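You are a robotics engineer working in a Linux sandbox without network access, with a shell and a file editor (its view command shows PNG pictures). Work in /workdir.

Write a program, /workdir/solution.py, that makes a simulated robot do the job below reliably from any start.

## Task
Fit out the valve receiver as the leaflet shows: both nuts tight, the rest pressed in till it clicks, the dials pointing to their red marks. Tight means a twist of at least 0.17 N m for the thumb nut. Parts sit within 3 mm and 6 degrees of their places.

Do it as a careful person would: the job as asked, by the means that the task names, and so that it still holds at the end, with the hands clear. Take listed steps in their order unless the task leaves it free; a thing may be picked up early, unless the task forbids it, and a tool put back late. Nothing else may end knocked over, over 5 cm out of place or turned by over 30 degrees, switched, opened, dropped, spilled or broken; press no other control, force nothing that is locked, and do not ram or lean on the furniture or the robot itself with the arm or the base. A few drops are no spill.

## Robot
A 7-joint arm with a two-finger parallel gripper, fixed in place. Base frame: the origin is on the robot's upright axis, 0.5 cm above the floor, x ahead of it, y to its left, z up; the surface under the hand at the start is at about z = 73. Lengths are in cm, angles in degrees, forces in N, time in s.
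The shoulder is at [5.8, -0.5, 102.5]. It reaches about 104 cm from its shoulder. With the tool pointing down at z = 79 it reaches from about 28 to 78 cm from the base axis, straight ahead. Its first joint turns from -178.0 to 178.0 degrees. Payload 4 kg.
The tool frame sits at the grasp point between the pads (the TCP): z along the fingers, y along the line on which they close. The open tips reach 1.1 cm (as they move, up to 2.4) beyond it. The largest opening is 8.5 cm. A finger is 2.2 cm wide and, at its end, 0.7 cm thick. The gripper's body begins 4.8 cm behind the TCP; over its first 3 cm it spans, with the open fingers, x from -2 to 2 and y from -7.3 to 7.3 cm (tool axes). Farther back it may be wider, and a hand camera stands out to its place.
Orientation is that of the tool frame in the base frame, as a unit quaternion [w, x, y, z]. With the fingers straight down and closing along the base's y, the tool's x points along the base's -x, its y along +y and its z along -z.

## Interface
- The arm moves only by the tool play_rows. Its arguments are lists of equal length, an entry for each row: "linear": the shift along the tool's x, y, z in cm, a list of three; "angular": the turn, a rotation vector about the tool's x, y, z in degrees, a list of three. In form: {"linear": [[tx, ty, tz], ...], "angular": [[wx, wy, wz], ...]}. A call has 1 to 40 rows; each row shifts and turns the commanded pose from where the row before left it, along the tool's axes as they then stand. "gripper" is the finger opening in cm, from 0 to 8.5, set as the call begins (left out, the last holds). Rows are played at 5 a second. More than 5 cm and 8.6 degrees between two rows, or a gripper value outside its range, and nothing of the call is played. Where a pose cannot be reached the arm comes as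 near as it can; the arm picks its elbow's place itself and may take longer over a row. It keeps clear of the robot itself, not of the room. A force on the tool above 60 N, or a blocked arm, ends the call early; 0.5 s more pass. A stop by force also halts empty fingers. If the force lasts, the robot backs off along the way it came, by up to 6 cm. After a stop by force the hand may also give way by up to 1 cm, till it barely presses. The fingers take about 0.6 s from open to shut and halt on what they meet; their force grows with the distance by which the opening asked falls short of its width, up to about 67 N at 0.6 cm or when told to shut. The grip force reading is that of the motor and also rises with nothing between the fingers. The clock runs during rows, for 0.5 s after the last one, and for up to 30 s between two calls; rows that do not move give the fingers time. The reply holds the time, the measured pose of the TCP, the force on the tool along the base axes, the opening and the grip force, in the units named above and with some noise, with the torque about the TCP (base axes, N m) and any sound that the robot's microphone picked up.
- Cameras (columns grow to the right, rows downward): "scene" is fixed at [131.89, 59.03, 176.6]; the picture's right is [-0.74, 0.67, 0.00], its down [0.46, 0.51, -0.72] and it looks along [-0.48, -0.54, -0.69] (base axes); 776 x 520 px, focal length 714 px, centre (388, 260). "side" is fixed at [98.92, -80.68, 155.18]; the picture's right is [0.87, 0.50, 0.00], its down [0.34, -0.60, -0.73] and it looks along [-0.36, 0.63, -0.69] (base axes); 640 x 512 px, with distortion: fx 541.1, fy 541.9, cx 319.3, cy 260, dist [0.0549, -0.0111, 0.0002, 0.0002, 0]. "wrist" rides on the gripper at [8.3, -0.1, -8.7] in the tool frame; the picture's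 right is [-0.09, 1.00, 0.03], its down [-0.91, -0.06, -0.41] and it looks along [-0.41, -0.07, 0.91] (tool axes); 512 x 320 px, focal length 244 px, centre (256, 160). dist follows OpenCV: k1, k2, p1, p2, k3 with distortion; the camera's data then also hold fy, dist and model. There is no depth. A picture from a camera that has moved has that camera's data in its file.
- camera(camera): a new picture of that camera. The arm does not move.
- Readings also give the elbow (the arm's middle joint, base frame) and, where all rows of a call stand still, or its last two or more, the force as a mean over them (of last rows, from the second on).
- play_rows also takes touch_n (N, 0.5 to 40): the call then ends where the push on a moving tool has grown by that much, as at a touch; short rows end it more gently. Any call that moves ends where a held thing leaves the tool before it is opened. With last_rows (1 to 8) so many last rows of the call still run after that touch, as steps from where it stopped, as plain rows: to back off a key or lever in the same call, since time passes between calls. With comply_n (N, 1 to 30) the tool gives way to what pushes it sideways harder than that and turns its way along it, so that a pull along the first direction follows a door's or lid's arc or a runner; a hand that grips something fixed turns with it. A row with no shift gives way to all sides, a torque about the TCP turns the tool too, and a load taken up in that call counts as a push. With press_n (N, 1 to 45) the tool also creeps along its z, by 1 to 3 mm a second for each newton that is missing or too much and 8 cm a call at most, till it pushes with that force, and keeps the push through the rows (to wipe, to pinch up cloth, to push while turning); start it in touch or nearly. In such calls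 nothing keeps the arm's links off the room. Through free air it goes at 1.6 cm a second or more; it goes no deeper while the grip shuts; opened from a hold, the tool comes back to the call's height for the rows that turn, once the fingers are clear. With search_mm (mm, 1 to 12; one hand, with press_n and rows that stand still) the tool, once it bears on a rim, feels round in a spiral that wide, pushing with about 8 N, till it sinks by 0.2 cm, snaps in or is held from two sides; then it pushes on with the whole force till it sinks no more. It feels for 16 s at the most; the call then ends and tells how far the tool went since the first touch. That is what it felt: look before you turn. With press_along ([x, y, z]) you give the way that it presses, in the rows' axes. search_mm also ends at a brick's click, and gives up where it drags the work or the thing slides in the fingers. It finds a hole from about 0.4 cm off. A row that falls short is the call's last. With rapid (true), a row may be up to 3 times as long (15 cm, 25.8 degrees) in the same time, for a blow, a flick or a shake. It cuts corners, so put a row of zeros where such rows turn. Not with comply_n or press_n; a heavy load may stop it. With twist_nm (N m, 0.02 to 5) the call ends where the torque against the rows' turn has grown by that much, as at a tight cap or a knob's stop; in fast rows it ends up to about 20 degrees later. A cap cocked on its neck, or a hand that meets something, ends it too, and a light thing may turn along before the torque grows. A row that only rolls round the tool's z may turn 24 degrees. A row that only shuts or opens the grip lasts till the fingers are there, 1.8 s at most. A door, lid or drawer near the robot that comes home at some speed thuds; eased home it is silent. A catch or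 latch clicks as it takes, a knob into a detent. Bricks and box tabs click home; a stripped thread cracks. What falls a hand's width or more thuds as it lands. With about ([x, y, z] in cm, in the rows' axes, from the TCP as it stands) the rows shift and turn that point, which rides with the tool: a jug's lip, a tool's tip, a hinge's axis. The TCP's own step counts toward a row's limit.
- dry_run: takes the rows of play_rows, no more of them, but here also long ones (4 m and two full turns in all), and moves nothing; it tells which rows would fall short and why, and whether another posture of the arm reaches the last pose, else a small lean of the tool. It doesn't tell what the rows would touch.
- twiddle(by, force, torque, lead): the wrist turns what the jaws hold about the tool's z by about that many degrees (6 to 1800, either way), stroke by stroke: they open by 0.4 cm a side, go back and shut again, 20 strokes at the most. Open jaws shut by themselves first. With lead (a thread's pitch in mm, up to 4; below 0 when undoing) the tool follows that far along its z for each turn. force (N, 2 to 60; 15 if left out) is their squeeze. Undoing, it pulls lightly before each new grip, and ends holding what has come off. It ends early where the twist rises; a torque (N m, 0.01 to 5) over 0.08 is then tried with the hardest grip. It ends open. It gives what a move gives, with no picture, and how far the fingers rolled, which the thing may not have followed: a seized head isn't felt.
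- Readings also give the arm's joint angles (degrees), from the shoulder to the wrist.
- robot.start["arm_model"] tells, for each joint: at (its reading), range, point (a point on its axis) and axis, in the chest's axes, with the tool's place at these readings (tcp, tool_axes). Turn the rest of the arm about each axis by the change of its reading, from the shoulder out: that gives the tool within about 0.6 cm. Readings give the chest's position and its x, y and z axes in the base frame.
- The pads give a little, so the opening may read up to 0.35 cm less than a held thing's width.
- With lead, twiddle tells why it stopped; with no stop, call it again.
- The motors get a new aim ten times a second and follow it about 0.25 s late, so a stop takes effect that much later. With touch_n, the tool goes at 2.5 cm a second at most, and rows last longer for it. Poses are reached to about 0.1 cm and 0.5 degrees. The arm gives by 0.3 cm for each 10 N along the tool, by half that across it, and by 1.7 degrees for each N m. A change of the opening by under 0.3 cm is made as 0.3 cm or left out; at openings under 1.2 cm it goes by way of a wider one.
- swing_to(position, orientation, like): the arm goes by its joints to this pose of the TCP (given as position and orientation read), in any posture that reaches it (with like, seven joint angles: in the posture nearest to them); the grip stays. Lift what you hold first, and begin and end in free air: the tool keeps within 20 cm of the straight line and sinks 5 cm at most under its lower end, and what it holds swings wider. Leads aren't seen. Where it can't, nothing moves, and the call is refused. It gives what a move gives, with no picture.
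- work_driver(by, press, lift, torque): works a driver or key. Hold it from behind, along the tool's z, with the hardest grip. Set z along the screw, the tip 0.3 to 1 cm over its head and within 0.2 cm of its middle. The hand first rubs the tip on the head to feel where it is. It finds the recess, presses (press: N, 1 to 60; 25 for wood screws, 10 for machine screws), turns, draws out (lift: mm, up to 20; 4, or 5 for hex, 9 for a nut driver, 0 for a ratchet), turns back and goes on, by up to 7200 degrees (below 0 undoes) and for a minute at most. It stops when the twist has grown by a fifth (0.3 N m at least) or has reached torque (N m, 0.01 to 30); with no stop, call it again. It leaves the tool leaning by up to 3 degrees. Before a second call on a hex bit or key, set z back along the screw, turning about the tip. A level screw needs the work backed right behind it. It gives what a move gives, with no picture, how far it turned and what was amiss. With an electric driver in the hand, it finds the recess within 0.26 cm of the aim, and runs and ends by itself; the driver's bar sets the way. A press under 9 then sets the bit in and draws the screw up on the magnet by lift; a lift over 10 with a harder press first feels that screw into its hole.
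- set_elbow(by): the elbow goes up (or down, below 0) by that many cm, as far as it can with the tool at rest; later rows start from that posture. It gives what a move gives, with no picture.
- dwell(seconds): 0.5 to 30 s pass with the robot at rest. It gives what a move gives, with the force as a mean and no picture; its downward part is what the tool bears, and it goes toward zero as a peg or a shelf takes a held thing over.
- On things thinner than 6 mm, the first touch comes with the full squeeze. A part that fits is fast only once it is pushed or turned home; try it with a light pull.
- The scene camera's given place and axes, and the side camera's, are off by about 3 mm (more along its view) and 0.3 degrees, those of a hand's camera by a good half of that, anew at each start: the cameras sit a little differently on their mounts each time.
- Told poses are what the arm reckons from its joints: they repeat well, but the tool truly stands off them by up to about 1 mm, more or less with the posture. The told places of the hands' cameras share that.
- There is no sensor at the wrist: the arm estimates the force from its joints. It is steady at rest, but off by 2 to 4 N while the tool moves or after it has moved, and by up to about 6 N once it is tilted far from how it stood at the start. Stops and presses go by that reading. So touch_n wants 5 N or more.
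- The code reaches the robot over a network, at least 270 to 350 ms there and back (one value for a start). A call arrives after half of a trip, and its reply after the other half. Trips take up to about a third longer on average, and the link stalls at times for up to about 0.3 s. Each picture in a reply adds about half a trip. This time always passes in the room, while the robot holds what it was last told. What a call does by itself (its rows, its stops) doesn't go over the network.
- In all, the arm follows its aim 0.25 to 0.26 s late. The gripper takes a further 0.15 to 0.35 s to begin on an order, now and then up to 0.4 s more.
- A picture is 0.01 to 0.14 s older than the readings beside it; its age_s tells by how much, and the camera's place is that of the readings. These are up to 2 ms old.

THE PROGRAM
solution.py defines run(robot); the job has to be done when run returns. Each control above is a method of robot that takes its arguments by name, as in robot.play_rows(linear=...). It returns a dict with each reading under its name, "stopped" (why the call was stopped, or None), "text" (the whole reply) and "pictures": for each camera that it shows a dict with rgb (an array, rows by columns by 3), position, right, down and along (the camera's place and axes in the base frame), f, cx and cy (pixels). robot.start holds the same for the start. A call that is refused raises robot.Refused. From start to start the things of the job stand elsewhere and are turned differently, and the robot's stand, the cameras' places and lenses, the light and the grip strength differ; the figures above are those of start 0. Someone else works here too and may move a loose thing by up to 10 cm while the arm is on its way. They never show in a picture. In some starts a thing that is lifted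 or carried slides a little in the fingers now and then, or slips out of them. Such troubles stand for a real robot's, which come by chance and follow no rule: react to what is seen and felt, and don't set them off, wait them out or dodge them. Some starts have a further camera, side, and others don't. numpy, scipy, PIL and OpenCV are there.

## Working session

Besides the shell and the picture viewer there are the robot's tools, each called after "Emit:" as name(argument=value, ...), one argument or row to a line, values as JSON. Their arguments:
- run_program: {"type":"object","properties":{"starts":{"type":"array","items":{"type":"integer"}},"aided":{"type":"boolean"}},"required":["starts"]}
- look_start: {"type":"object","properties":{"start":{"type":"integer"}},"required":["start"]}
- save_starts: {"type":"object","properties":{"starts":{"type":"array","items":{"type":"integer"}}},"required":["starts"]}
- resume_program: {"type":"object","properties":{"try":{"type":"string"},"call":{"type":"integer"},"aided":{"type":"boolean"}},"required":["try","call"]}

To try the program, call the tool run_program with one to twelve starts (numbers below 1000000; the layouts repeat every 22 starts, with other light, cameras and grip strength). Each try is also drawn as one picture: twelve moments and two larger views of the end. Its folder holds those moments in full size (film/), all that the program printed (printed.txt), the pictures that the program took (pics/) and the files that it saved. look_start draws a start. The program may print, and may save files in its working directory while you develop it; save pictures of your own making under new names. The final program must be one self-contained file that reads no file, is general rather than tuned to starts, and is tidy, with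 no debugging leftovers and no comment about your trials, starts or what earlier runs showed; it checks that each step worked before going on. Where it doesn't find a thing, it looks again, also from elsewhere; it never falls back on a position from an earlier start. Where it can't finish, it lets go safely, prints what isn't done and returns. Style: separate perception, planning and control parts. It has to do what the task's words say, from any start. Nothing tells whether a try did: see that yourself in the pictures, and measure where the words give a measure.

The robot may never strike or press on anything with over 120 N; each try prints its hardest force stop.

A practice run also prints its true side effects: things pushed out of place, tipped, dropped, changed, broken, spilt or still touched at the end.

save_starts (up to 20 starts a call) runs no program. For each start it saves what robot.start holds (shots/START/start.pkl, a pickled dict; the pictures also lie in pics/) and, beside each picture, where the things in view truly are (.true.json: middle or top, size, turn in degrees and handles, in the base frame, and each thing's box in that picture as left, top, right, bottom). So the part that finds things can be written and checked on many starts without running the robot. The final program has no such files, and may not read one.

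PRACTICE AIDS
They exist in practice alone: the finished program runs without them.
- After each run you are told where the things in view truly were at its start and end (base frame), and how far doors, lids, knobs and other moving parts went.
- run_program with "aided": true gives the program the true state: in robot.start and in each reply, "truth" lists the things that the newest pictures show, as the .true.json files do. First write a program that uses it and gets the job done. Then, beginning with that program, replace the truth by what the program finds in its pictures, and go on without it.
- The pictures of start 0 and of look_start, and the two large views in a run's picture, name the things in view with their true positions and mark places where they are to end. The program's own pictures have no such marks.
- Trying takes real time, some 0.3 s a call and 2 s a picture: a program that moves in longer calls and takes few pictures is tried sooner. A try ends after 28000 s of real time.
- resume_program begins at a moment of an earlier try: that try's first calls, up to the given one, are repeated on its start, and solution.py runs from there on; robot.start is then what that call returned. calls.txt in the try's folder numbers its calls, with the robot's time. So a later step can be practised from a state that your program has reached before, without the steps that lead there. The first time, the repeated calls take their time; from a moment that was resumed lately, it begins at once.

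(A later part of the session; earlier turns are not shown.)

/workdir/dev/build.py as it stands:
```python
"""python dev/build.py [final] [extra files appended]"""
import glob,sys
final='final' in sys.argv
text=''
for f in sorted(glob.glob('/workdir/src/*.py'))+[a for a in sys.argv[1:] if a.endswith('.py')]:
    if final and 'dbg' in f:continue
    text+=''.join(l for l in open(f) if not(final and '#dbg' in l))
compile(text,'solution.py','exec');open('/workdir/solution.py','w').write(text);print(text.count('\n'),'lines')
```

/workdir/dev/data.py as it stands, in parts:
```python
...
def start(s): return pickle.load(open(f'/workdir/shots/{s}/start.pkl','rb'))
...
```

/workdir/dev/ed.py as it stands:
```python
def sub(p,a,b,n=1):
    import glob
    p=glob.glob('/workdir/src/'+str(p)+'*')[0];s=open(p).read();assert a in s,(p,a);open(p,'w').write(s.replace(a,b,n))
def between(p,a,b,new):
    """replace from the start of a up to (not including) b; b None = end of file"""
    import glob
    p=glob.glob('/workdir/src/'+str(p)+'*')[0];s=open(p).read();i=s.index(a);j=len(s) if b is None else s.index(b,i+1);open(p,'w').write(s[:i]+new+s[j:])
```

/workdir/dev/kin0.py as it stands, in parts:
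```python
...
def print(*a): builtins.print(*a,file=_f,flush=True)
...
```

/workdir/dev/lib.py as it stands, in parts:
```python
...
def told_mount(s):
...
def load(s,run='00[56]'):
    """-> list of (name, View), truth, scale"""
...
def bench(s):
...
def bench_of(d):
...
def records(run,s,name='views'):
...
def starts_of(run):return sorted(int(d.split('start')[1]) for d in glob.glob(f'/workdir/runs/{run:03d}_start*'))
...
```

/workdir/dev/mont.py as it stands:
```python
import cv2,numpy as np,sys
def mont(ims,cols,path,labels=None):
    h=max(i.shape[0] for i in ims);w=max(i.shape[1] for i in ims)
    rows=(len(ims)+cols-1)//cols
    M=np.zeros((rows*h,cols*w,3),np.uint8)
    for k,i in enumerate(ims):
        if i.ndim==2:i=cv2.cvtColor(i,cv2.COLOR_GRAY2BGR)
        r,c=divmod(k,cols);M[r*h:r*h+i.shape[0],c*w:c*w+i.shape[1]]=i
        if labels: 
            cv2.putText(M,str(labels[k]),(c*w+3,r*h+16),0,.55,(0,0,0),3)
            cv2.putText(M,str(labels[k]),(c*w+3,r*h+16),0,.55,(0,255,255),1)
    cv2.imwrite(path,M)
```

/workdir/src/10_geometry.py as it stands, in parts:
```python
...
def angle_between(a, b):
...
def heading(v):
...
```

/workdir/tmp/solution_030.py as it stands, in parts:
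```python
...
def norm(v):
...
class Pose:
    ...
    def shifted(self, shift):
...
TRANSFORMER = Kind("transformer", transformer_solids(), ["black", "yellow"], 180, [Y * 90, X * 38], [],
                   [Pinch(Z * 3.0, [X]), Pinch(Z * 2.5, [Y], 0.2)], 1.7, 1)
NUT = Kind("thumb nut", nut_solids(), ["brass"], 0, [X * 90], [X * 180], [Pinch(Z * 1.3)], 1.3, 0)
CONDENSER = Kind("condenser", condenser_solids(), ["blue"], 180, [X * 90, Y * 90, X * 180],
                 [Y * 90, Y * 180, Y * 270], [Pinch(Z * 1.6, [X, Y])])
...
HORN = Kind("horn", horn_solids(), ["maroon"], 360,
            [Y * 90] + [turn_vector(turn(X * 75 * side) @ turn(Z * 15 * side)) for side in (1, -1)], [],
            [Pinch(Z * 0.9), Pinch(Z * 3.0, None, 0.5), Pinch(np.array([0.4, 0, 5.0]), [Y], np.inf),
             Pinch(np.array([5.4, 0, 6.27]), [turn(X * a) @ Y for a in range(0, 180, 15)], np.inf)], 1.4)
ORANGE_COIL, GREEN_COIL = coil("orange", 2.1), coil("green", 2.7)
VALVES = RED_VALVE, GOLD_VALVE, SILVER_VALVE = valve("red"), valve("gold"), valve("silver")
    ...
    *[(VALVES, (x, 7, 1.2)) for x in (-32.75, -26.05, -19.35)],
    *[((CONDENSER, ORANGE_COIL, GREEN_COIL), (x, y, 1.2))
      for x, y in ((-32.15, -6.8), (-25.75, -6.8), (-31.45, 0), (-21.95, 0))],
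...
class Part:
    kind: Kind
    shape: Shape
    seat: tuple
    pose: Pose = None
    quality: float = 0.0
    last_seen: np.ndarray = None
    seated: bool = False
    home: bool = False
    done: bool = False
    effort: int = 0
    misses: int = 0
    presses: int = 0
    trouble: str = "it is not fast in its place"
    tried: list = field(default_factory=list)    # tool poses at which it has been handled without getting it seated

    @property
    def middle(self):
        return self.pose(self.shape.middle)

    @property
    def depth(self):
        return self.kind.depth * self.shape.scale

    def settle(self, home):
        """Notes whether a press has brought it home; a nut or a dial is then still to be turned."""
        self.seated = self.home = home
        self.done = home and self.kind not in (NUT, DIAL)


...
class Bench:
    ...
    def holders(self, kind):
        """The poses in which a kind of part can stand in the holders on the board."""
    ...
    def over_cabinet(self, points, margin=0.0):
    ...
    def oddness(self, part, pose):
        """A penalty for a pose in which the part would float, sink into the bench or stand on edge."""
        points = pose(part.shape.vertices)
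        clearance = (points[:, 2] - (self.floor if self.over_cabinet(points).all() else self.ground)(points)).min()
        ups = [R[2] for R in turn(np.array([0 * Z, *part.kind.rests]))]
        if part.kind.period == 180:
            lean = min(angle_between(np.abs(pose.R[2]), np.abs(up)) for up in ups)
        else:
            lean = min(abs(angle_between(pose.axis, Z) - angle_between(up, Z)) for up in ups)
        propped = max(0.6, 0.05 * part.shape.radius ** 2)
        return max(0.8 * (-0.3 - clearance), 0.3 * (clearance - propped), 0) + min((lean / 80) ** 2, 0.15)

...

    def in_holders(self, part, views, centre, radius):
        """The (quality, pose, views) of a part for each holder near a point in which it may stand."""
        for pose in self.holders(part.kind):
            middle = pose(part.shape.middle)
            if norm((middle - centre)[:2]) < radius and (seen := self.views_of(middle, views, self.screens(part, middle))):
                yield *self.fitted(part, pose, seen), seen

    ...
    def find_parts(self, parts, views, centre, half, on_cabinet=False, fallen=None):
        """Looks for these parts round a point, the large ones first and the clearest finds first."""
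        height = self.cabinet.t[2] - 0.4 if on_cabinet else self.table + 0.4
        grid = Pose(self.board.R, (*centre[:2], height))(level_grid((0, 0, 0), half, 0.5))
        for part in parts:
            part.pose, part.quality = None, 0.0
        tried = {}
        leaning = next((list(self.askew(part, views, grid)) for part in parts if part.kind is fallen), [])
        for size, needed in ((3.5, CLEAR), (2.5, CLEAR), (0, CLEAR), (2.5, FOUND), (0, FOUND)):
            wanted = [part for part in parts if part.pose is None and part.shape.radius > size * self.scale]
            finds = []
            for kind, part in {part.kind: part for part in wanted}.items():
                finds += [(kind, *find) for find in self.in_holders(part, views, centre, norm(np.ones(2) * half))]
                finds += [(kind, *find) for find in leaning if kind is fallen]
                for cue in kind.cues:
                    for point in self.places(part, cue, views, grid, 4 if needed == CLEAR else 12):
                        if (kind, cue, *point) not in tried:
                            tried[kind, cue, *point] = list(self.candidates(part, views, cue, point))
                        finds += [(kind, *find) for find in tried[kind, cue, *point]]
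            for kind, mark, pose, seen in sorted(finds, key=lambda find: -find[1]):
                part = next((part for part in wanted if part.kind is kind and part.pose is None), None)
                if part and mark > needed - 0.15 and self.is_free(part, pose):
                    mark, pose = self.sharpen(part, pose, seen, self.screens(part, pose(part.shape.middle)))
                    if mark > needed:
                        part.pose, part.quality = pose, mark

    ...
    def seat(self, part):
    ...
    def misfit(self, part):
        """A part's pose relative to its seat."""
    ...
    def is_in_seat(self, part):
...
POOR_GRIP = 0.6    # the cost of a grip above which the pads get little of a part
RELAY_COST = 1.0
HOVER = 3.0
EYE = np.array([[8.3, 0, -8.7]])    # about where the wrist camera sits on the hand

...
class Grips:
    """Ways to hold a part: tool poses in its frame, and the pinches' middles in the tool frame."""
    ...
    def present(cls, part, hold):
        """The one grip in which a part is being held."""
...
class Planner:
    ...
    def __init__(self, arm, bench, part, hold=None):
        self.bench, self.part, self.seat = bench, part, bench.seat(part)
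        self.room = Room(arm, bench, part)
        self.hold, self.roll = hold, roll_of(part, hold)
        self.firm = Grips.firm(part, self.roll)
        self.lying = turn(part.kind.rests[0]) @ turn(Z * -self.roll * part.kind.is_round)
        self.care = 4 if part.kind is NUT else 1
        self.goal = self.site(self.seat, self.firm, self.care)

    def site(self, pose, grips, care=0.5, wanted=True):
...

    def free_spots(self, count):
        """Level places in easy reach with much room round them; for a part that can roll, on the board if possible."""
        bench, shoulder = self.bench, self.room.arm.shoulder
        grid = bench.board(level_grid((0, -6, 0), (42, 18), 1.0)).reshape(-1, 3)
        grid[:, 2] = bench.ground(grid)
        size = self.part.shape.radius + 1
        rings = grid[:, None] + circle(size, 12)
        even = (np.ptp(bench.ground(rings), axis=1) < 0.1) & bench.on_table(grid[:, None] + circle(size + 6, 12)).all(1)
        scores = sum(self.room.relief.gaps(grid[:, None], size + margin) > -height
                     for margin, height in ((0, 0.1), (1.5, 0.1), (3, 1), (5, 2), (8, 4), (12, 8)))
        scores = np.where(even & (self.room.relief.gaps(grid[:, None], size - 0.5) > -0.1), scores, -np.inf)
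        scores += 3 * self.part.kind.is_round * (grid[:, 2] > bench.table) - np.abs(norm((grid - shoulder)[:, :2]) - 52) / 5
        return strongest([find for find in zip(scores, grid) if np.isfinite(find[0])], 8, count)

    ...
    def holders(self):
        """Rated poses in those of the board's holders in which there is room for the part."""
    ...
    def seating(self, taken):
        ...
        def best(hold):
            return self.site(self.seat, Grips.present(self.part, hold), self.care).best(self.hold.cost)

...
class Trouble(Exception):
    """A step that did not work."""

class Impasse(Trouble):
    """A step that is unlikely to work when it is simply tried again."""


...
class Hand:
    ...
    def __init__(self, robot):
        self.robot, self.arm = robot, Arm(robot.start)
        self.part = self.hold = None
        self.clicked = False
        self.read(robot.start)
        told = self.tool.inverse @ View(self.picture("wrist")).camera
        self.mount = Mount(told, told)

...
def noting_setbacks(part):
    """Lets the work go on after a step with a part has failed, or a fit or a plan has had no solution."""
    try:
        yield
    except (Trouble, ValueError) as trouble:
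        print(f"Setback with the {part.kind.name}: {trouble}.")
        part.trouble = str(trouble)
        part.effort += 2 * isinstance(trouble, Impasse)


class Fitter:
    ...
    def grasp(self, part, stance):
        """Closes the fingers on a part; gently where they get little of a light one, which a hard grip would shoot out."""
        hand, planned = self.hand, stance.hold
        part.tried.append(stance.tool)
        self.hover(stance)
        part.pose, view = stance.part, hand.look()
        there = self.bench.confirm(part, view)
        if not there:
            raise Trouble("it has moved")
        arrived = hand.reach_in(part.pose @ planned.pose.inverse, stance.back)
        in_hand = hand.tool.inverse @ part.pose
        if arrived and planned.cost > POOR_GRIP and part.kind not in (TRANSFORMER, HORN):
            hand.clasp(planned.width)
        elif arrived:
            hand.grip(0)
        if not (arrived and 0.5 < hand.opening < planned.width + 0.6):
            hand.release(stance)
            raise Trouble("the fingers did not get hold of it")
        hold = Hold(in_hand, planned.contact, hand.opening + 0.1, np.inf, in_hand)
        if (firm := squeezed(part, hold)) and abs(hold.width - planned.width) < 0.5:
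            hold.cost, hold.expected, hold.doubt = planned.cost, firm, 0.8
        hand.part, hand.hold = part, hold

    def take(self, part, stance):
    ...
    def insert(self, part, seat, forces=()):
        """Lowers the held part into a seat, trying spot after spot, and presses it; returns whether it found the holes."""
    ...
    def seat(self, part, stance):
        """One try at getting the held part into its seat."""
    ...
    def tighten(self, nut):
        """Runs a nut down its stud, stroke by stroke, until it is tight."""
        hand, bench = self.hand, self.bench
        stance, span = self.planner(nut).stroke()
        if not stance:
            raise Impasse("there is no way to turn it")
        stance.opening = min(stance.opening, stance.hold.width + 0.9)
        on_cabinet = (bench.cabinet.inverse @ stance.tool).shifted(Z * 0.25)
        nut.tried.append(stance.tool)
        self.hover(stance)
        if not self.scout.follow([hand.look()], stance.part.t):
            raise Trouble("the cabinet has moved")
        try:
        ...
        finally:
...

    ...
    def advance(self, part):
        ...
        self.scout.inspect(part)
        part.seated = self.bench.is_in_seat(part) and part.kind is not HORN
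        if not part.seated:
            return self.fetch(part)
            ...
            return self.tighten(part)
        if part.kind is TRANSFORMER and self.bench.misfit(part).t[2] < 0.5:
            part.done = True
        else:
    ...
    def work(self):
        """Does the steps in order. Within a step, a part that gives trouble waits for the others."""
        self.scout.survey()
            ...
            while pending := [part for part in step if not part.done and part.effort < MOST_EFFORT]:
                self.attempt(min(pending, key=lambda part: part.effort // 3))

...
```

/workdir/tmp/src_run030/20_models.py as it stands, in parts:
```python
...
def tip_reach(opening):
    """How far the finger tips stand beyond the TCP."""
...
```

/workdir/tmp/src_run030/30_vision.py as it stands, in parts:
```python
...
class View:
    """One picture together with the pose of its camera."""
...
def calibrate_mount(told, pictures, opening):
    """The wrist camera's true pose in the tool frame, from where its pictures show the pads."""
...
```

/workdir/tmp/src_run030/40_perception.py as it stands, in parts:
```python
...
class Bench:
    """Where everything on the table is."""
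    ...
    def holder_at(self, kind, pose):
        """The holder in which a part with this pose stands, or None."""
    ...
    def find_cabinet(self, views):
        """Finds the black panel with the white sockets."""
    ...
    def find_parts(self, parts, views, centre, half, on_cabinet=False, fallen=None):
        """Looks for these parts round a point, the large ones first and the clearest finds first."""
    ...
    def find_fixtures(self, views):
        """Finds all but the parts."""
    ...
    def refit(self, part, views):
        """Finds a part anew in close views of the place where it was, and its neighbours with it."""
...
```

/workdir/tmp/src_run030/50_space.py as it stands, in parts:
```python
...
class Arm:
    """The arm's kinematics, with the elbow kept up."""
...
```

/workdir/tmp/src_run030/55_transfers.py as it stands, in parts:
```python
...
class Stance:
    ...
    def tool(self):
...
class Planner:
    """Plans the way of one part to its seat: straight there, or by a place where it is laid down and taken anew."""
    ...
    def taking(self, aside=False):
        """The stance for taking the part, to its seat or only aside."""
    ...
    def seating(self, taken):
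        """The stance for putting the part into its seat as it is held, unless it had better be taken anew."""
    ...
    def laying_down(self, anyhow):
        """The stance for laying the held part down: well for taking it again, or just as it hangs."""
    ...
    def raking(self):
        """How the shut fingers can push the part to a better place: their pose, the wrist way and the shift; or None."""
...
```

```bash
cd /workdir && python - <<'E'
import sys; sys.path.insert(0,'dev')
from ed import *
# A: a part that is in its seat is found there
sub('40','''        clearance = (points[:, 2] - (self.floor if self.over_cabinet(points).all() else self.ground)(points)).min()
''','''        on_cabinet = self.over_cabinet(points).all() or points[:, 2].min() > self.cabinet.t[2] - 2
        clearance = (points[:, 2] - (self.floor if on_cabinet else self.ground)(points)).min()
''')
sub('40','''    def in_holders(self, part, views, centre, radius):
        """The (quality, pose, views) of a part for each holder near a point in which it may stand."""
        for pose in self.holders(part.kind):
''','''    def standing(self, part, sockets, views, centre, radius):
        """The (quality, pose, views) of a part that stands in one of these holders or seats, for those near a point."""
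        for pose in sockets:
''')
sub('40','''                finds += [(kind, *find) for find in self.in_holders(part, views, centre, norm(np.ones(2) * half))]
''','''                sockets = [self.seat(part)] if on_cabinet and kind is fallen else self.holders(kind)
                finds += [(kind, *find) for find in self.standing(part, sockets, views, centre, norm(np.ones(2) * half))]
''')
sub('60','''class Impasse(Trouble):''','''class Slip(Trouble):
    """A part has left the fingers."""


class Impasse(Trouble):''')
sub('60','''                self.part = self.hold = None
                raise Trouble("it slipped out of the fingers")''','''                part.home, self.part, self.hold = self.clicked, None, None
                raise Slip("it slipped out of the fingers")''')
sub('70','''        hand.part, hand.hold = part, hold
''','''        hand.part, hand.hold, hand.clicked = part, hold, False
''')
sub('70','''self.bench.is_in_seat(part) and part.kind is not HORN
''','''self.bench.is_in_seat(part) and (part.home or part.kind is not HORN)
''')
sub('70','''        if part.kind is TRANSFORMER and self.bench.misfit(part).t[2] < 0.5:''','''        if part.home or (part.kind is TRANSFORMER and self.bench.misfit(part).t[2] < 0.5):''')
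# C: a dropped part is seen to at once
sub('70','''        part.trouble = str(trouble)
''','''        part.trouble = trouble
''')
sub('40','''    trouble: str = "it''','''    trouble: Exception | str = "it''')
sub('70','''        """Does the steps in order. Within a step, a part that gives trouble waits for the others."""''',
'''        """Does the steps in order. Within a step, a part that gives trouble waits for the others, unless it was dropped."""''')
sub('70','''key=lambda part: part.effort // 3))''','''key=lambda part: -1 if isinstance(part.trouble, Slip) else part.effort // 3))''')
# nut: grip lower once it has run down
sub('70','''.shifted(Z * 0.25)
        nut.tried''','''.shifted(Z * np.clip(bench.misfit(nut).t[2] - 0.1, 0.05, 0.25))
        nut.tried''')
# B: rim grips
sub('20','''ORANGE_COIL, GREEN_COIL = coil''','''COILS = ORANGE_COIL, GREEN_COIL = coil''')
sub('20','''((CONDENSER, ORANGE_COIL, GREEN_COIL), ''','''((CONDENSER, *COILS), ''')
sub('55','''RELAY_COST = 1.0
''','''RELAY_COST = 1.0
RIM_COST = 3.5     # of pressing a coil that is held by its rim, about which it can swing
''')
sub('55','''        self.care = 4 if part.kind is NUT else 1
        self.goal = self.site(self.seat, self.firm, self.care)
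''','''        self.goal = self.at_seat(self.firm)
''')
sub('55','''    def free_spots(self''','''    def at_seat(self, grips):
        site = self.site(self.seat, grips, 4 if self.part.kind is NUT else 1)
        site.costs += RIM_COST * (self.part.kind in COILS) * (grips.widths > 3)
        return site

    def free_spots(self''')
sub('55','''self.site(self.seat, Grips.present(self.part, hold), self.care).best''','''self.at_seat(Grips.present(self.part, hold)).best''')
E
grep -n "self.care\|in_holders" src/*.py dev/*.py | head; python dev/build.py final && python dev/lint.py; sed -n '70,200p' dev/lib.py | cut -c1-220; cat dev/why.py | cut -c1-200 | head -12
```

```text
2746 lines
odd attrs {'query', 'swing_to', 'Refused', 'play_rows', 'equations'}
long lines []
    B.headroom=0
    return B
def unplain(d):
    v=View.__new__(View);v.rgb=cv2.imdecode(d['rgb'],1);v.focal=d['f'];v.centre=d['centre'];v.camera=Pose(*d['camera']);v.opening=d['opening'];v.size=np.array(v.rgb.shape[1::-1]);v.votes={}
    if d['tool']:v.tool=Pose(*d['tool'])
    return v
def bench_of(d):
    B=Bench();P=[p and Pose(*p) for p in d['poses']]
    B.board,B.cabinet,B.leaflet=P[:3];B.set_scale(d['scale']);B.cloth=d['cloth'];B.table_outline=d['table_outline'];B.headroom=0
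    for p,q,s in zip(B.parts,P[3:],d['seats']):p.pose=q;p.seated=bool(s)
    return B
def records(run,s,name='views'):
    out=[]
    with open(f'/workdir/runs/{run:03d}_start{s}/{name}.pkl','rb') as f:
        while True:
            try:out.append(pickle.load(f))
            except EOFError:return out
def rec(run,s,n):
    r=[r for r in records(run,s) if r['name'].startswith(f'd{n:03d}')][0];B=bench_of(r['state'])
    return B,(B.parts[r['part']] if r['part'] is not None else None),[unplain(v) for v in r['views']],r
def starts_of(run):return sorted(int(d.split('start')[1]) for d in glob.glob(f'/workdir/runs/{run:03d}_start*'))
def sheet(ims,C=6,path='/workdir/tmp/a.png'):
    ims=list(ims);C=min(C,len(ims));ims+=[ims[0]*0]*(-len(ims)%C)
    cv2.imwrite(path,np.vstack([np.hstack(ims[k:k+C]) for k in range(0,len(ims),C)]))
def tag(im,text):
    cv2.putText(im,text,(3,14),0,.45,(0,255,255),1,cv2.LINE_AA);return im
def key_of(kind):return {'orange coil':'orange','green coil':'green','pilot light':'pilot','thumb nut':'nut'}.get(kind.name,kind.name)
from lib import *
from collections import defaultdict
import lib;lib._DBG['file']=sys.stdout
for a in sys.argv[1:]:
    run,s,n=map(int,a.replace(':','_').split('_'))
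    B,p,V,r=rec(run,s,n);arm=Arm({'chest position':r['state']['shoulder']-6*X})
    P=Planner(arm,B,p);G=P.firm;src=P.site(p.pose,G)
    d=B.seat(p).inverse(arm.shoulder)
    print('==',a,p.kind.name,'seat %.0f h%.0f'%(norm(d[:2]),heading(d)),'src dist %.0f'%norm((p.middle-arm.shoulder)[:2]),'up',p.pose.R[2],'on board',B.board.inverse(p.middle).round(1),'cab',B.cabinet
    for name,S in(('goal',P.goal),('src',src)):
        g=defaultdict(dict)
        for i in np.flatnonzero(np.isfinite(S.all_costs)):
```

```bash
cd /workdir/dev && cat > coilplan.py <<'E'
from lib import *
import lib
run=int(sys.argv[1])
for s in starts_of(run):
    out=[]
    for key in('inspect_orangecoil','inspect_greencoil'):
        R=[r for r in records(run,s) if key in r['name']]
        if not R:continue
        r=R[0];B=bench_of(r['state']);p=B.parts[r['part']];arm=Arm({'chest position':r['state']['shoulder']-6*X})
        if not p.pose:continue
        route=[];t0=time.process_time()
        for leg in range(4):
            st=Planner(arm,B,p).taking()
            if not st:route.append('NONE');break
            w='rim' if st.hold.width>3 else 'face';d=tip_reach(st.hold.width)-st.hold.contact[2]
            p.pose=st.part;P=Planner(arm,B,p,st.hold)
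            if P.seating(st):route.append(f'{w}(d{d:.1f})>seat {st.cost:.1f}');break
            l=P.laying_down(False)
            if not l:route.append(f'{w}>NOWHERE');break
            route.append(f"{w}(d{d:.1f})>{'holder' if B.holder_at(p.kind,l.part) else 'ground'} {st.cost:.1f}");p.pose=l.part
        out.append(key[8]+': '+', '.join(route))
    print(run,s,' | '.join(out),flush=True)
E
(python coilplan.py 24 > ../tmp/o1.txt 2>&1 & python coilplan.py 28 > ../tmp/o2.txt 2>&1; wait); cat ../tmp/o1.txt ../tmp/o2.txt
```

```text
24 71 o: rim(d0.1)>ground 9.3, rim(d0.1)>holder 5.0, face(d1.3)>seat 0.4 | g: face(d0.6)>seat 0.4
24 72 o: rim(d0.4)>ground 8.1, rim(d0.1)>holder 5.3, face(d1.3)>seat 0.0 | g: face(d0.6)>seat 0.3
24 74 o: rim(d0.1)>ground 8.0, rim(d0.4)>holder 4.1, face(d1.3)>seat 0.0 | g: face(d0.9)>seat 0.1
24 76 o: rim(d0.1)>ground 8.0, rim(d0.4)>holder 3.8, face(d1.3)>seat 0.0 | g: face(d0.6)>seat 0.3
24 77 o: rim(d0.1)>holder 5.4, face(d1.3)>seat 0.0 | g: face(d0.9)>seat 0.1
24 81 o: NONE | g: face(d1.3)>seat 0.0
24 82 o: face(d0.9)>seat 1.2 | g: face(d0.6)>seat 0.7
24 84 o: rim(d0.4)>ground 8.9, rim(d0.1)>holder 5.9, face(d1.3)>seat 0.1 | g: face(d0.9)>seat 0.1
24 85 o: rim(d0.4)>ground 6.8, rim(d0.4)>holder 3.8, face(d1.3)>seat 0.0 | g: face(d0.6)>seat 0.3
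24 86 o: rim(d0.6)>holder 5.1, face(d1.3)>seat 0.4 | g: face(d0.6)>seat 0.8
24 87 o: rim(d0.6)>holder 3.3, face(d1.3)>seat 0.0 | g: face(d0.9)>seat 0.1
28 88 g: face(d1.3)>seat 0.0
28 89 o: rim(d0.4)>ground 8.5, rim(d0.4)>holder 4.5, face(d1.3)>seat 0.0 | g: face(d0.6)>seat 0.3
28 90 o: rim(d0.1)>seat 7.7 | g: face(d0.9)>seat 0.1
28 91 o: rim(d0.6)>ground 12.2, rim(d0.9)>holder 3.3, face(d1.3)>seat 0.0 | g: face(d1.3)>seat 0.0
28 92 o: rim(d0.9)>ground 9.8, rim(d0.1)>holder 6.4, face(d1.3)>seat 0.4 | g: face(d0.6)>seat 0.7
28 95 o: rim(d0.1)>holder 6.5, face(d1.3)>seat 0.3 | g: face(d1.3)>seat 0.4
28 97 o: rim(d0.1)>ground 9.7, rim(d0.4)>holder 4.4, face(d1.3)>seat 0.1 | g: face(d0.6)>seat 0.3
28 100 o: rim(d0.4)>seat 7.2 | g: face(d0.6)>seat 0.3
28 101 o: rim(d0.4)>ground 6.9, rim(d0.4)>holder 3.9, face(d1.3)>seat 0.0 | g: face(d0.6)>seat 0.3
28 102 o: rim(d0.4)>holder 3.7, face(d1.3)>seat 0.0 | g: face(d0.6)>seat 0.5
28 105 o: rim(d0.4)>holder 4.5, face(d1.3)>seat 0.1 | g: face(d0.6)>seat 0.6
28 108 o: rim(d0.4)>seat 7.3 | g: face(d0.6)>seat 0.5
```

```bash
cd /workdir/dev && cat > fromfinal.py <<'E'
"""rebuild views and a bench from the pictures of a final-build run"""
from lib import *
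import json
class Final:
    def __init__(s,run,start):
        s.D=f'/workdir/runs/{run:03d}_start{start}/pics/';s.ns=sorted(int(os.path.basename(f).split('_')[0]) for f in glob.glob(s.D+'*_wrist.png'))[2:]
        told=told_mount(start);P=[s.pic(n) for n in s.ns[:6]];s.mount=calibrate_mount(told,P,8.52)
        s.B=Bench();s.B.find_fixtures([View(p,s.mount,8.52) for p in P]);s.B.headroom=0;s.arm=Arm(D.start(start))
    def pic(s,n):
        d=json.load(open(s.D+f'{n:03d}_wrist.json'));d['rgb']=cv2.imread(s.D+f'{n:03d}_wrist.png')[...,::-1].copy();return d
    def views(s,*ns,opening=8.5):return [View(s.pic(n),s.mount,opening) for n in ns]
E
echo ok
```

```text
ok
```

Emit:
save_starts(
  starts=[132017,44009],
)

```text
shots/132017: start.pkl, pics/000_scene.true.json, pics/000_wrist.true.json, pics/000_side.true.json
shots/44009: start.pkl, pics/000_scene.true.json, pics/000_wrist.true.json, pics/000_side.true.json
```

```bash
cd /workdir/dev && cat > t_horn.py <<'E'
from fromfinal import *
F=Final(30,132017);B=F.B
for p in B.parts:
    if p.kind not in(HORN,ORANGE_COIL):p.seated=p.done=True
V=F.views(1145,1147);print('cab',B.find_cabinet(V),B.cabinet.t,heading(B.cabinet.R[:,0]))
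horn,coil=B.parts[13],B.parts[8];below=B.seat(horn).t
for oc in(False,True):B.find_parts(B.lost,V,below,28,oc,HORN)
print('horn',horn.quality,horn.pose and B.misfit(horn).t,horn.pose and B.is_in_seat(horn))
B.refit(horn,F.views(1161,1207,1147));print('horn',horn.quality,horn.pose and B.misfit(horn).t,horn.pose and B.is_in_seat(horn))
for p in B.parts[10:]:p.pose=None
V=F.views(920,922,926,930);B.find_cabinet(V[:2])
for p in B.parts[10:]:p.pose=None
B.find_parts([coil],V,np.array([81,-29,76.]),10,False,ORANGE_COIL);print('coil',coil.quality,coil.middle,coil.pose.R[2])
for green in(True,False):
    if not green:B.parts[9].pose=None
    P=Planner(F.arm,B,coil);st=P.taking();print('green in' if green else 'green out',st.cost,st and (st.hold.width,angle_between(st.tool.axis,-Z)),'rake',(r:=P.raking()) and r[2])
E
python t_horn.py; cd ..; python - <<'E'
import cv2,glob,numpy as np
fs=sorted(glob.glob('/workdir/runs/030_start44009/film/*.png'));orb=cv2.SIFT_create();g0=cv2.imread(fs[0],0);k0,d0=orb.detectAndCompute(g0,None)
for f in fs[1:]:
    k,d=orb.detectAndCompute(cv2.imread(f,0),None);m=[a for a,b in cv2.BFMatcher().knnMatch(d0,d,2) if a.distance<.6*b.distance]
    P=np.array([k0[a.queryIdx].pt for a in m]);Q=np.array([k[a.trainIdx].pt for a in m]);mv=np.linalg.norm(Q-P,axis=1);s=(mv>1.2)&(mv<8)
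    print(f[-12:],len(m),s.sum(),np.median(P[s],0).round() if s.any() else '')
E
```

```text
cab True [ 65.13 -23.98  80.24] -175.99429725590053
horn 0.8000357645165189 [0.05 0.05 0.23] True
horn 0.7359620172017661 [-0.11  0.06  0.18] True
coil 0.7865566249516296 [ 80.94 -29.41  76.08] [-0.98 -0.    0.19]
green in inf Stance(cost=inf, part=<lib.Pose object at 0x7fc5ead01a90>, hold=Hold(pose=<lib.Pose object at 0x7fc5ead003b0>, contact=array([0.  , 0.  , 1.15]), width=1.4, cost=0.0, expected=None, doubt=3.0), wrist_way=0, opening=0.0, back=0.0, direct=True) rake None
green out inf Stance(cost=inf, part=<lib.Pose object at 0x7fc5ead394f0>, hold=Hold(pose=<lib.Pose object at 0x7fc5ead3bad0>, contact=array([0.  , 0.  , 1.15]), width=1.4, cost=0.0, expected=None, doubt=3.0), wrist_way=0, opening=0.0, back=0.0, direct=True) rake None
m/01_48s.png 231 19 [264. 195.]
/02_123s.png 248 12 [218. 201.]
/03_209s.png 259 11 [190. 197.]
/04_334s.png 240 11 [226. 197.]
/05_515s.png 213 14 [214. 238.]
/06_792s.png 183 16 [273. 198.]
/07_977s.png 236 16 [257. 196.]
08_1206s.png 248 158 [253. 111.]
09_1503s.png 225 144 [243. 113.]
10_1854s.png 152 82 [272. 100.]
11_2265s.png 304 161 [238. 107.]
```

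```bash
cd /workdir; W=224 C=8 python dev/strip.py 30_44009 960 1210
```

```text
15 pictures 177 177
```

View /workdir/tmp/a.png

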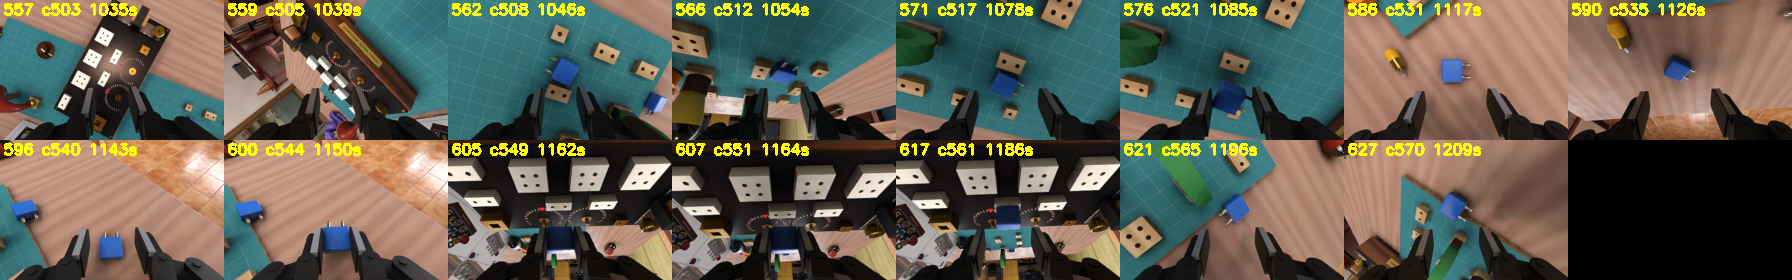

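```bash
cd /workdir && sed -n '/^class Room/,$p' src/50_space.py | grep -v '#dbg'
```

```text
class Room:
    """The free space over the bench, with one part (the one being handled) left out."""

    def __init__(self, arm, bench, but=None):
        self.arm, self.ground, self.points = arm, bench.safe_ground, bench.obstacles(but)
        self.relief = Relief(self.ground, self.points, arm.shoulder, 110, 0.4)
        self.swing_floor = bench.table + (12 if bench.lost else 7)
        self.bench, self.close_ups = bench, {}

    def close_up(self, point):
        """A finer relief round a point."""
        key = tuple(np.round(point[:2]))
        if key not in self.close_ups:
            self.close_ups[key] = Relief(self.ground, self.points, point, 13, 0.1)
        return self.close_ups[key]

    def arm_gaps(self, joints):
        return self.relief.gaps(self.arm.spine(joints), 4.0) - 4.6

    def hand_gaps(self, tools, opening, margin, load=np.empty((0, 3))):
        pads, body = hand_points(round(opening, 1))
        return self.relief.gaps(tools(np.vstack([pads[::5], body, load])), margin)

    def lifting(self, tool, opening, part):
        """The poses by which the hand lifts a part; one at the table's edge is first drawn in, close over the top."""
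        inward, room_left = self.bench.nearest_edge(part.middle)
        path = Poses.of([tool.shifted(0.4 * Z + inward * distance) for distance in range(1, 9)])
        load = tool.inverse(part.pose(part.shape.skin(0.5)[0]))
        steps = np.cumprod((self.hand_gaps(path, opening, 0.5, load) > 0) & (np.arange(1, 9) < 8 - room_left)).sum()
        return [path[steps - 1], path[steps - 1].shifted(Z * HOVER)] if steps > 1 else [tool.shifted(Z * HOVER)]

    def swing_is_clear(self, start, end, opening, load):
        joints = np.linspace(start, end, int(np.abs(end - start) @ [3, 3, 2, 2, 1, 1, 0.5] / 4) + 2)
        tools = self.arm.chain(joints)[2]
        arm_gaps = self.arm_gaps(joints)
        return (tools(np.vstack([*hand_points(round(opening)), load]))[..., 2].min() > self.swing_floor
                and self.hand_gaps(tools, opening, 2.1, load).min() > 2.2
                and arm_gaps.min() >= min(2.0, *arm_gaps[[0, -1]]))

    def route(self, tool, joints, goal, wrist_way, opening, load):
        """How to get to a goal: a pose to rise to, and the posture to swing to before coming down; or None."""
        way = np.abs(self.arm.postures(tool)[:, 0] - joints).sum(1).argmin()
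        for rise, fall in sorted(product((0, 3, 6, 9, 13, 18, 26, 36), repeat=2), key=sum):
            above = self.arm.raised(tool, rise)
            start = joints + wrap(self.arm.postures(above) - self.arm.postures(tool))[way, 0]
            end, arrival = (self.arm.postures(self.arm.raised(goal, height))[wrist_way, 0] for height in (fall, 0))
            if np.isfinite(strain(end)) and np.abs(end - arrival).max() < 70 and self.swing_is_clear(start, end, opening, load):
                return above, end
        return None

    def swing_legs(self, start, end):
        """The postures at which to break a swing so that the tool keeps near a straight line in each leg."""
        path = self.arm.chain(np.linspace(start, end, 11))[2].t
        if norm(path - np.linspace(path[0], path[-1], 11)).max() < 14 and path[:, 2].min() > path[[0, -1], 2].min() - 3:
            return [end]
        return self.swing_legs(start, (start + end) / 2) + self.swing_legs((start + end) / 2, end)

    def viewpoint(self, mount, point, distance, joints, others, wanted):
        """A tool pose and wrist way for seeing a point from a wanted side, but not as the other views do; or None."""
        sides = np.array([Z] + [turn(level(a) * tilt) @ Z for tilt in (15, 30, 45, 58) for a in range(0, 360, 30)])
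        sides, ups, ranges = map(np.array, zip(*product(sides, map(level, range(0, 360, 30)), (1, 1.2, 1.5, 2))))
        right = unit(np.cross(ups, sides))
        R = np.stack([right, np.cross(right, sides), -sides], 2) @ mount.R.T
        tools = Poses(R, point + sides * ranges[:, None] * distance - R @ mount.t)
        postures = self.arm.postures(tools)
        costs = strain(postures) + np.abs(postures - joints).max(-1) / 120 + 2 * ranges
        costs += np.min([(8 - 6 * side[2]) * (1 - sides @ side) for side in wanted], 0)
        costs += 4 * (self.relief.gaps(point + sides[:, None] * np.arange(2.0, 25)[:, None], 0.6) < 0)
        for view in others:
            costs += 4 * np.maximum(1 - angle_between(sides, view.camera.t - point) / 50, 0)
        for way, index in zip(*np.unravel_index(np.argsort(costs, None)[:np.isfinite(costs).sum()], costs.shape)):
            if (all(self.hand_gaps(tools[[index]], opening, 1.7)[0] > 1.5 for opening in (8.5, 1.5))
                    and self.arm_gaps(postures[way, [index]])[0] > 1):
                return tools[index], way
        return None
```

```bash
cd /workdir && ls && wc -l src/*.py solution.py && cat dev/build.py && diff <(cat tmp/solution_030.py) solution.py | head -300
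```

```text
dev
pics
runs
shots
solution.py
src
start0
tmp
   296 src/10_geometry.py
   234 src/20_models.py
   323 src/30_vision.py
   564 src/40_perception.py
   177 src/50_space.py
   398 src/55_transfers.py
    43 src/58_groping.py
   270 src/60_control.py
   128 src/65_scout.py
   369 src/70_job.py
   118 src/90_dbg.py
  2746 solution.py
  5666 total
"""python dev/build.py [final] [extra files appended]"""
import glob,sys
final='final' in sys.argv
text=''
for f in sorted(glob.glob('/workdir/src/*.py'))+[a for a in sys.argv[1:] if a.endswith('.py')]:
    if final and 'dbg' in f:continue
    text+=''.join(l for l in open(f) if not(final and '#dbg' in l))
compile(text,'solution.py','exec');open('/workdir/solution.py','w').write(text);print(text.count('\n'),'lines')
508c508
< ORANGE_COIL, GREEN_COIL = coil("orange", 2.1), coil("green", 2.7)
---
> COILS = ORANGE_COIL, GREEN_COIL = coil("orange", 2.1), coil("green", 2.7)
526c526
<     *[((CONDENSER, ORANGE_COIL, GREEN_COIL), (x, y, 1.2))
---
>     *[((CONDENSER, *COILS), (x, y, 1.2))
878c878
<     trouble: str = "it is not fast in its place"
---
>     trouble: Exception | str = "it is not fast in its place"
1185c1185,1186
<         clearance = (points[:, 2] - (self.floor if self.over_cabinet(points).all() else self.ground)(points)).min()
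---
>         on_cabinet = self.over_cabinet(points).all() or points[:, 2].min() > self.cabinet.t[2] - 2
>         clearance = (points[:, 2] - (self.floor if on_cabinet else self.ground)(points)).min()
1253,1255c1254,1256
<     def in_holders(self, part, views, centre, radius):
<         """The (quality, pose, views) of a part for each holder near a point in which it may stand."""
<         for pose in self.holders(part.kind):
---
>     def standing(self, part, sockets, views, centre, radius):
>         """The (quality, pose, views) of a part that stands in one of these holders or seats, for those near a point."""
>         for pose in sockets:
1293c1294,1295
<                 finds += [(kind, *find) for find in self.in_holders(part, views, centre, norm(np.ones(2) * half))]
---
>                 sockets = [self.seat(part)] if on_cabinet and kind is fallen else self.holders(kind)
>                 finds += [(kind, *find) for find in self.standing(part, sockets, views, centre, norm(np.ones(2) * half))]
1594a1597
> RIM_COST = 3.5     # of pressing a coil that is held by its rim, about which it can swing
1806,1807c1809
<         self.care = 4 if part.kind is NUT else 1
<         self.goal = self.site(self.seat, self.firm, self.care)
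---
>         self.goal = self.at_seat(self.firm)
1811a1814,1818
>     def at_seat(self, grips):
>         site = self.site(self.seat, grips, 4 if self.part.kind is NUT else 1)
>         site.costs += RIM_COST * (self.part.kind in COILS) * (grips.widths > 3)
>         return site
> 
1898c1905
<             return self.site(self.seat, Grips.present(self.part, hold), self.care).best(self.hold.cost)
---
>             return self.at_seat(Grips.present(self.part, hold)).best(self.hold.cost)
2028a2036,2039
> class Slip(Trouble):
>     """A part has left the fingers."""
> 
> 
2074,2075c2085,2086
<                 self.part = self.hold = None
<                 raise Trouble("it slipped out of the fingers")
---
>                 part.home, self.part, self.hold = self.clicked, None, None
>                 raise Slip("it slipped out of the fingers")
2417c2428
<         part.trouble = str(trouble)
---
>         part.trouble = trouble
2462c2473
<         hand.part, hand.hold = part, hold
---
>         hand.part, hand.hold, hand.clicked = part, hold, False
2647c2658
<         on_cabinet = (bench.cabinet.inverse @ stance.tool).shifted(Z * 0.25)
---
>         on_cabinet = (bench.cabinet.inverse @ stance.tool).shifted(Z * np.clip(bench.misfit(nut).t[2] - 0.1, 0.05, 0.25))
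2693c2704
<         part.seated = self.bench.is_in_seat(part) and part.kind is not HORN
---
>         part.seated = self.bench.is_in_seat(part) and (part.home or part.kind is not HORN)
2698c2709
<         if part.kind is TRANSFORMER and self.bench.misfit(part).t[2] < 0.5:
---
>         if part.home or (part.kind is TRANSFORMER and self.bench.misfit(part).t[2] < 0.5):
2709c2720
<         """Does the steps in order. Within a step, a part that gives trouble waits for the others."""
---
>         """Does the steps in order. Within a step, a part that gives trouble waits for the others, unless it was dropped."""
2714c2725
<                 self.attempt(min(pending, key=lambda part: part.effort // 3))
---
>                 self.attempt(min(pending, key=lambda part: -1 if isinstance(part.trouble, Slip) else part.effort // 3))
```

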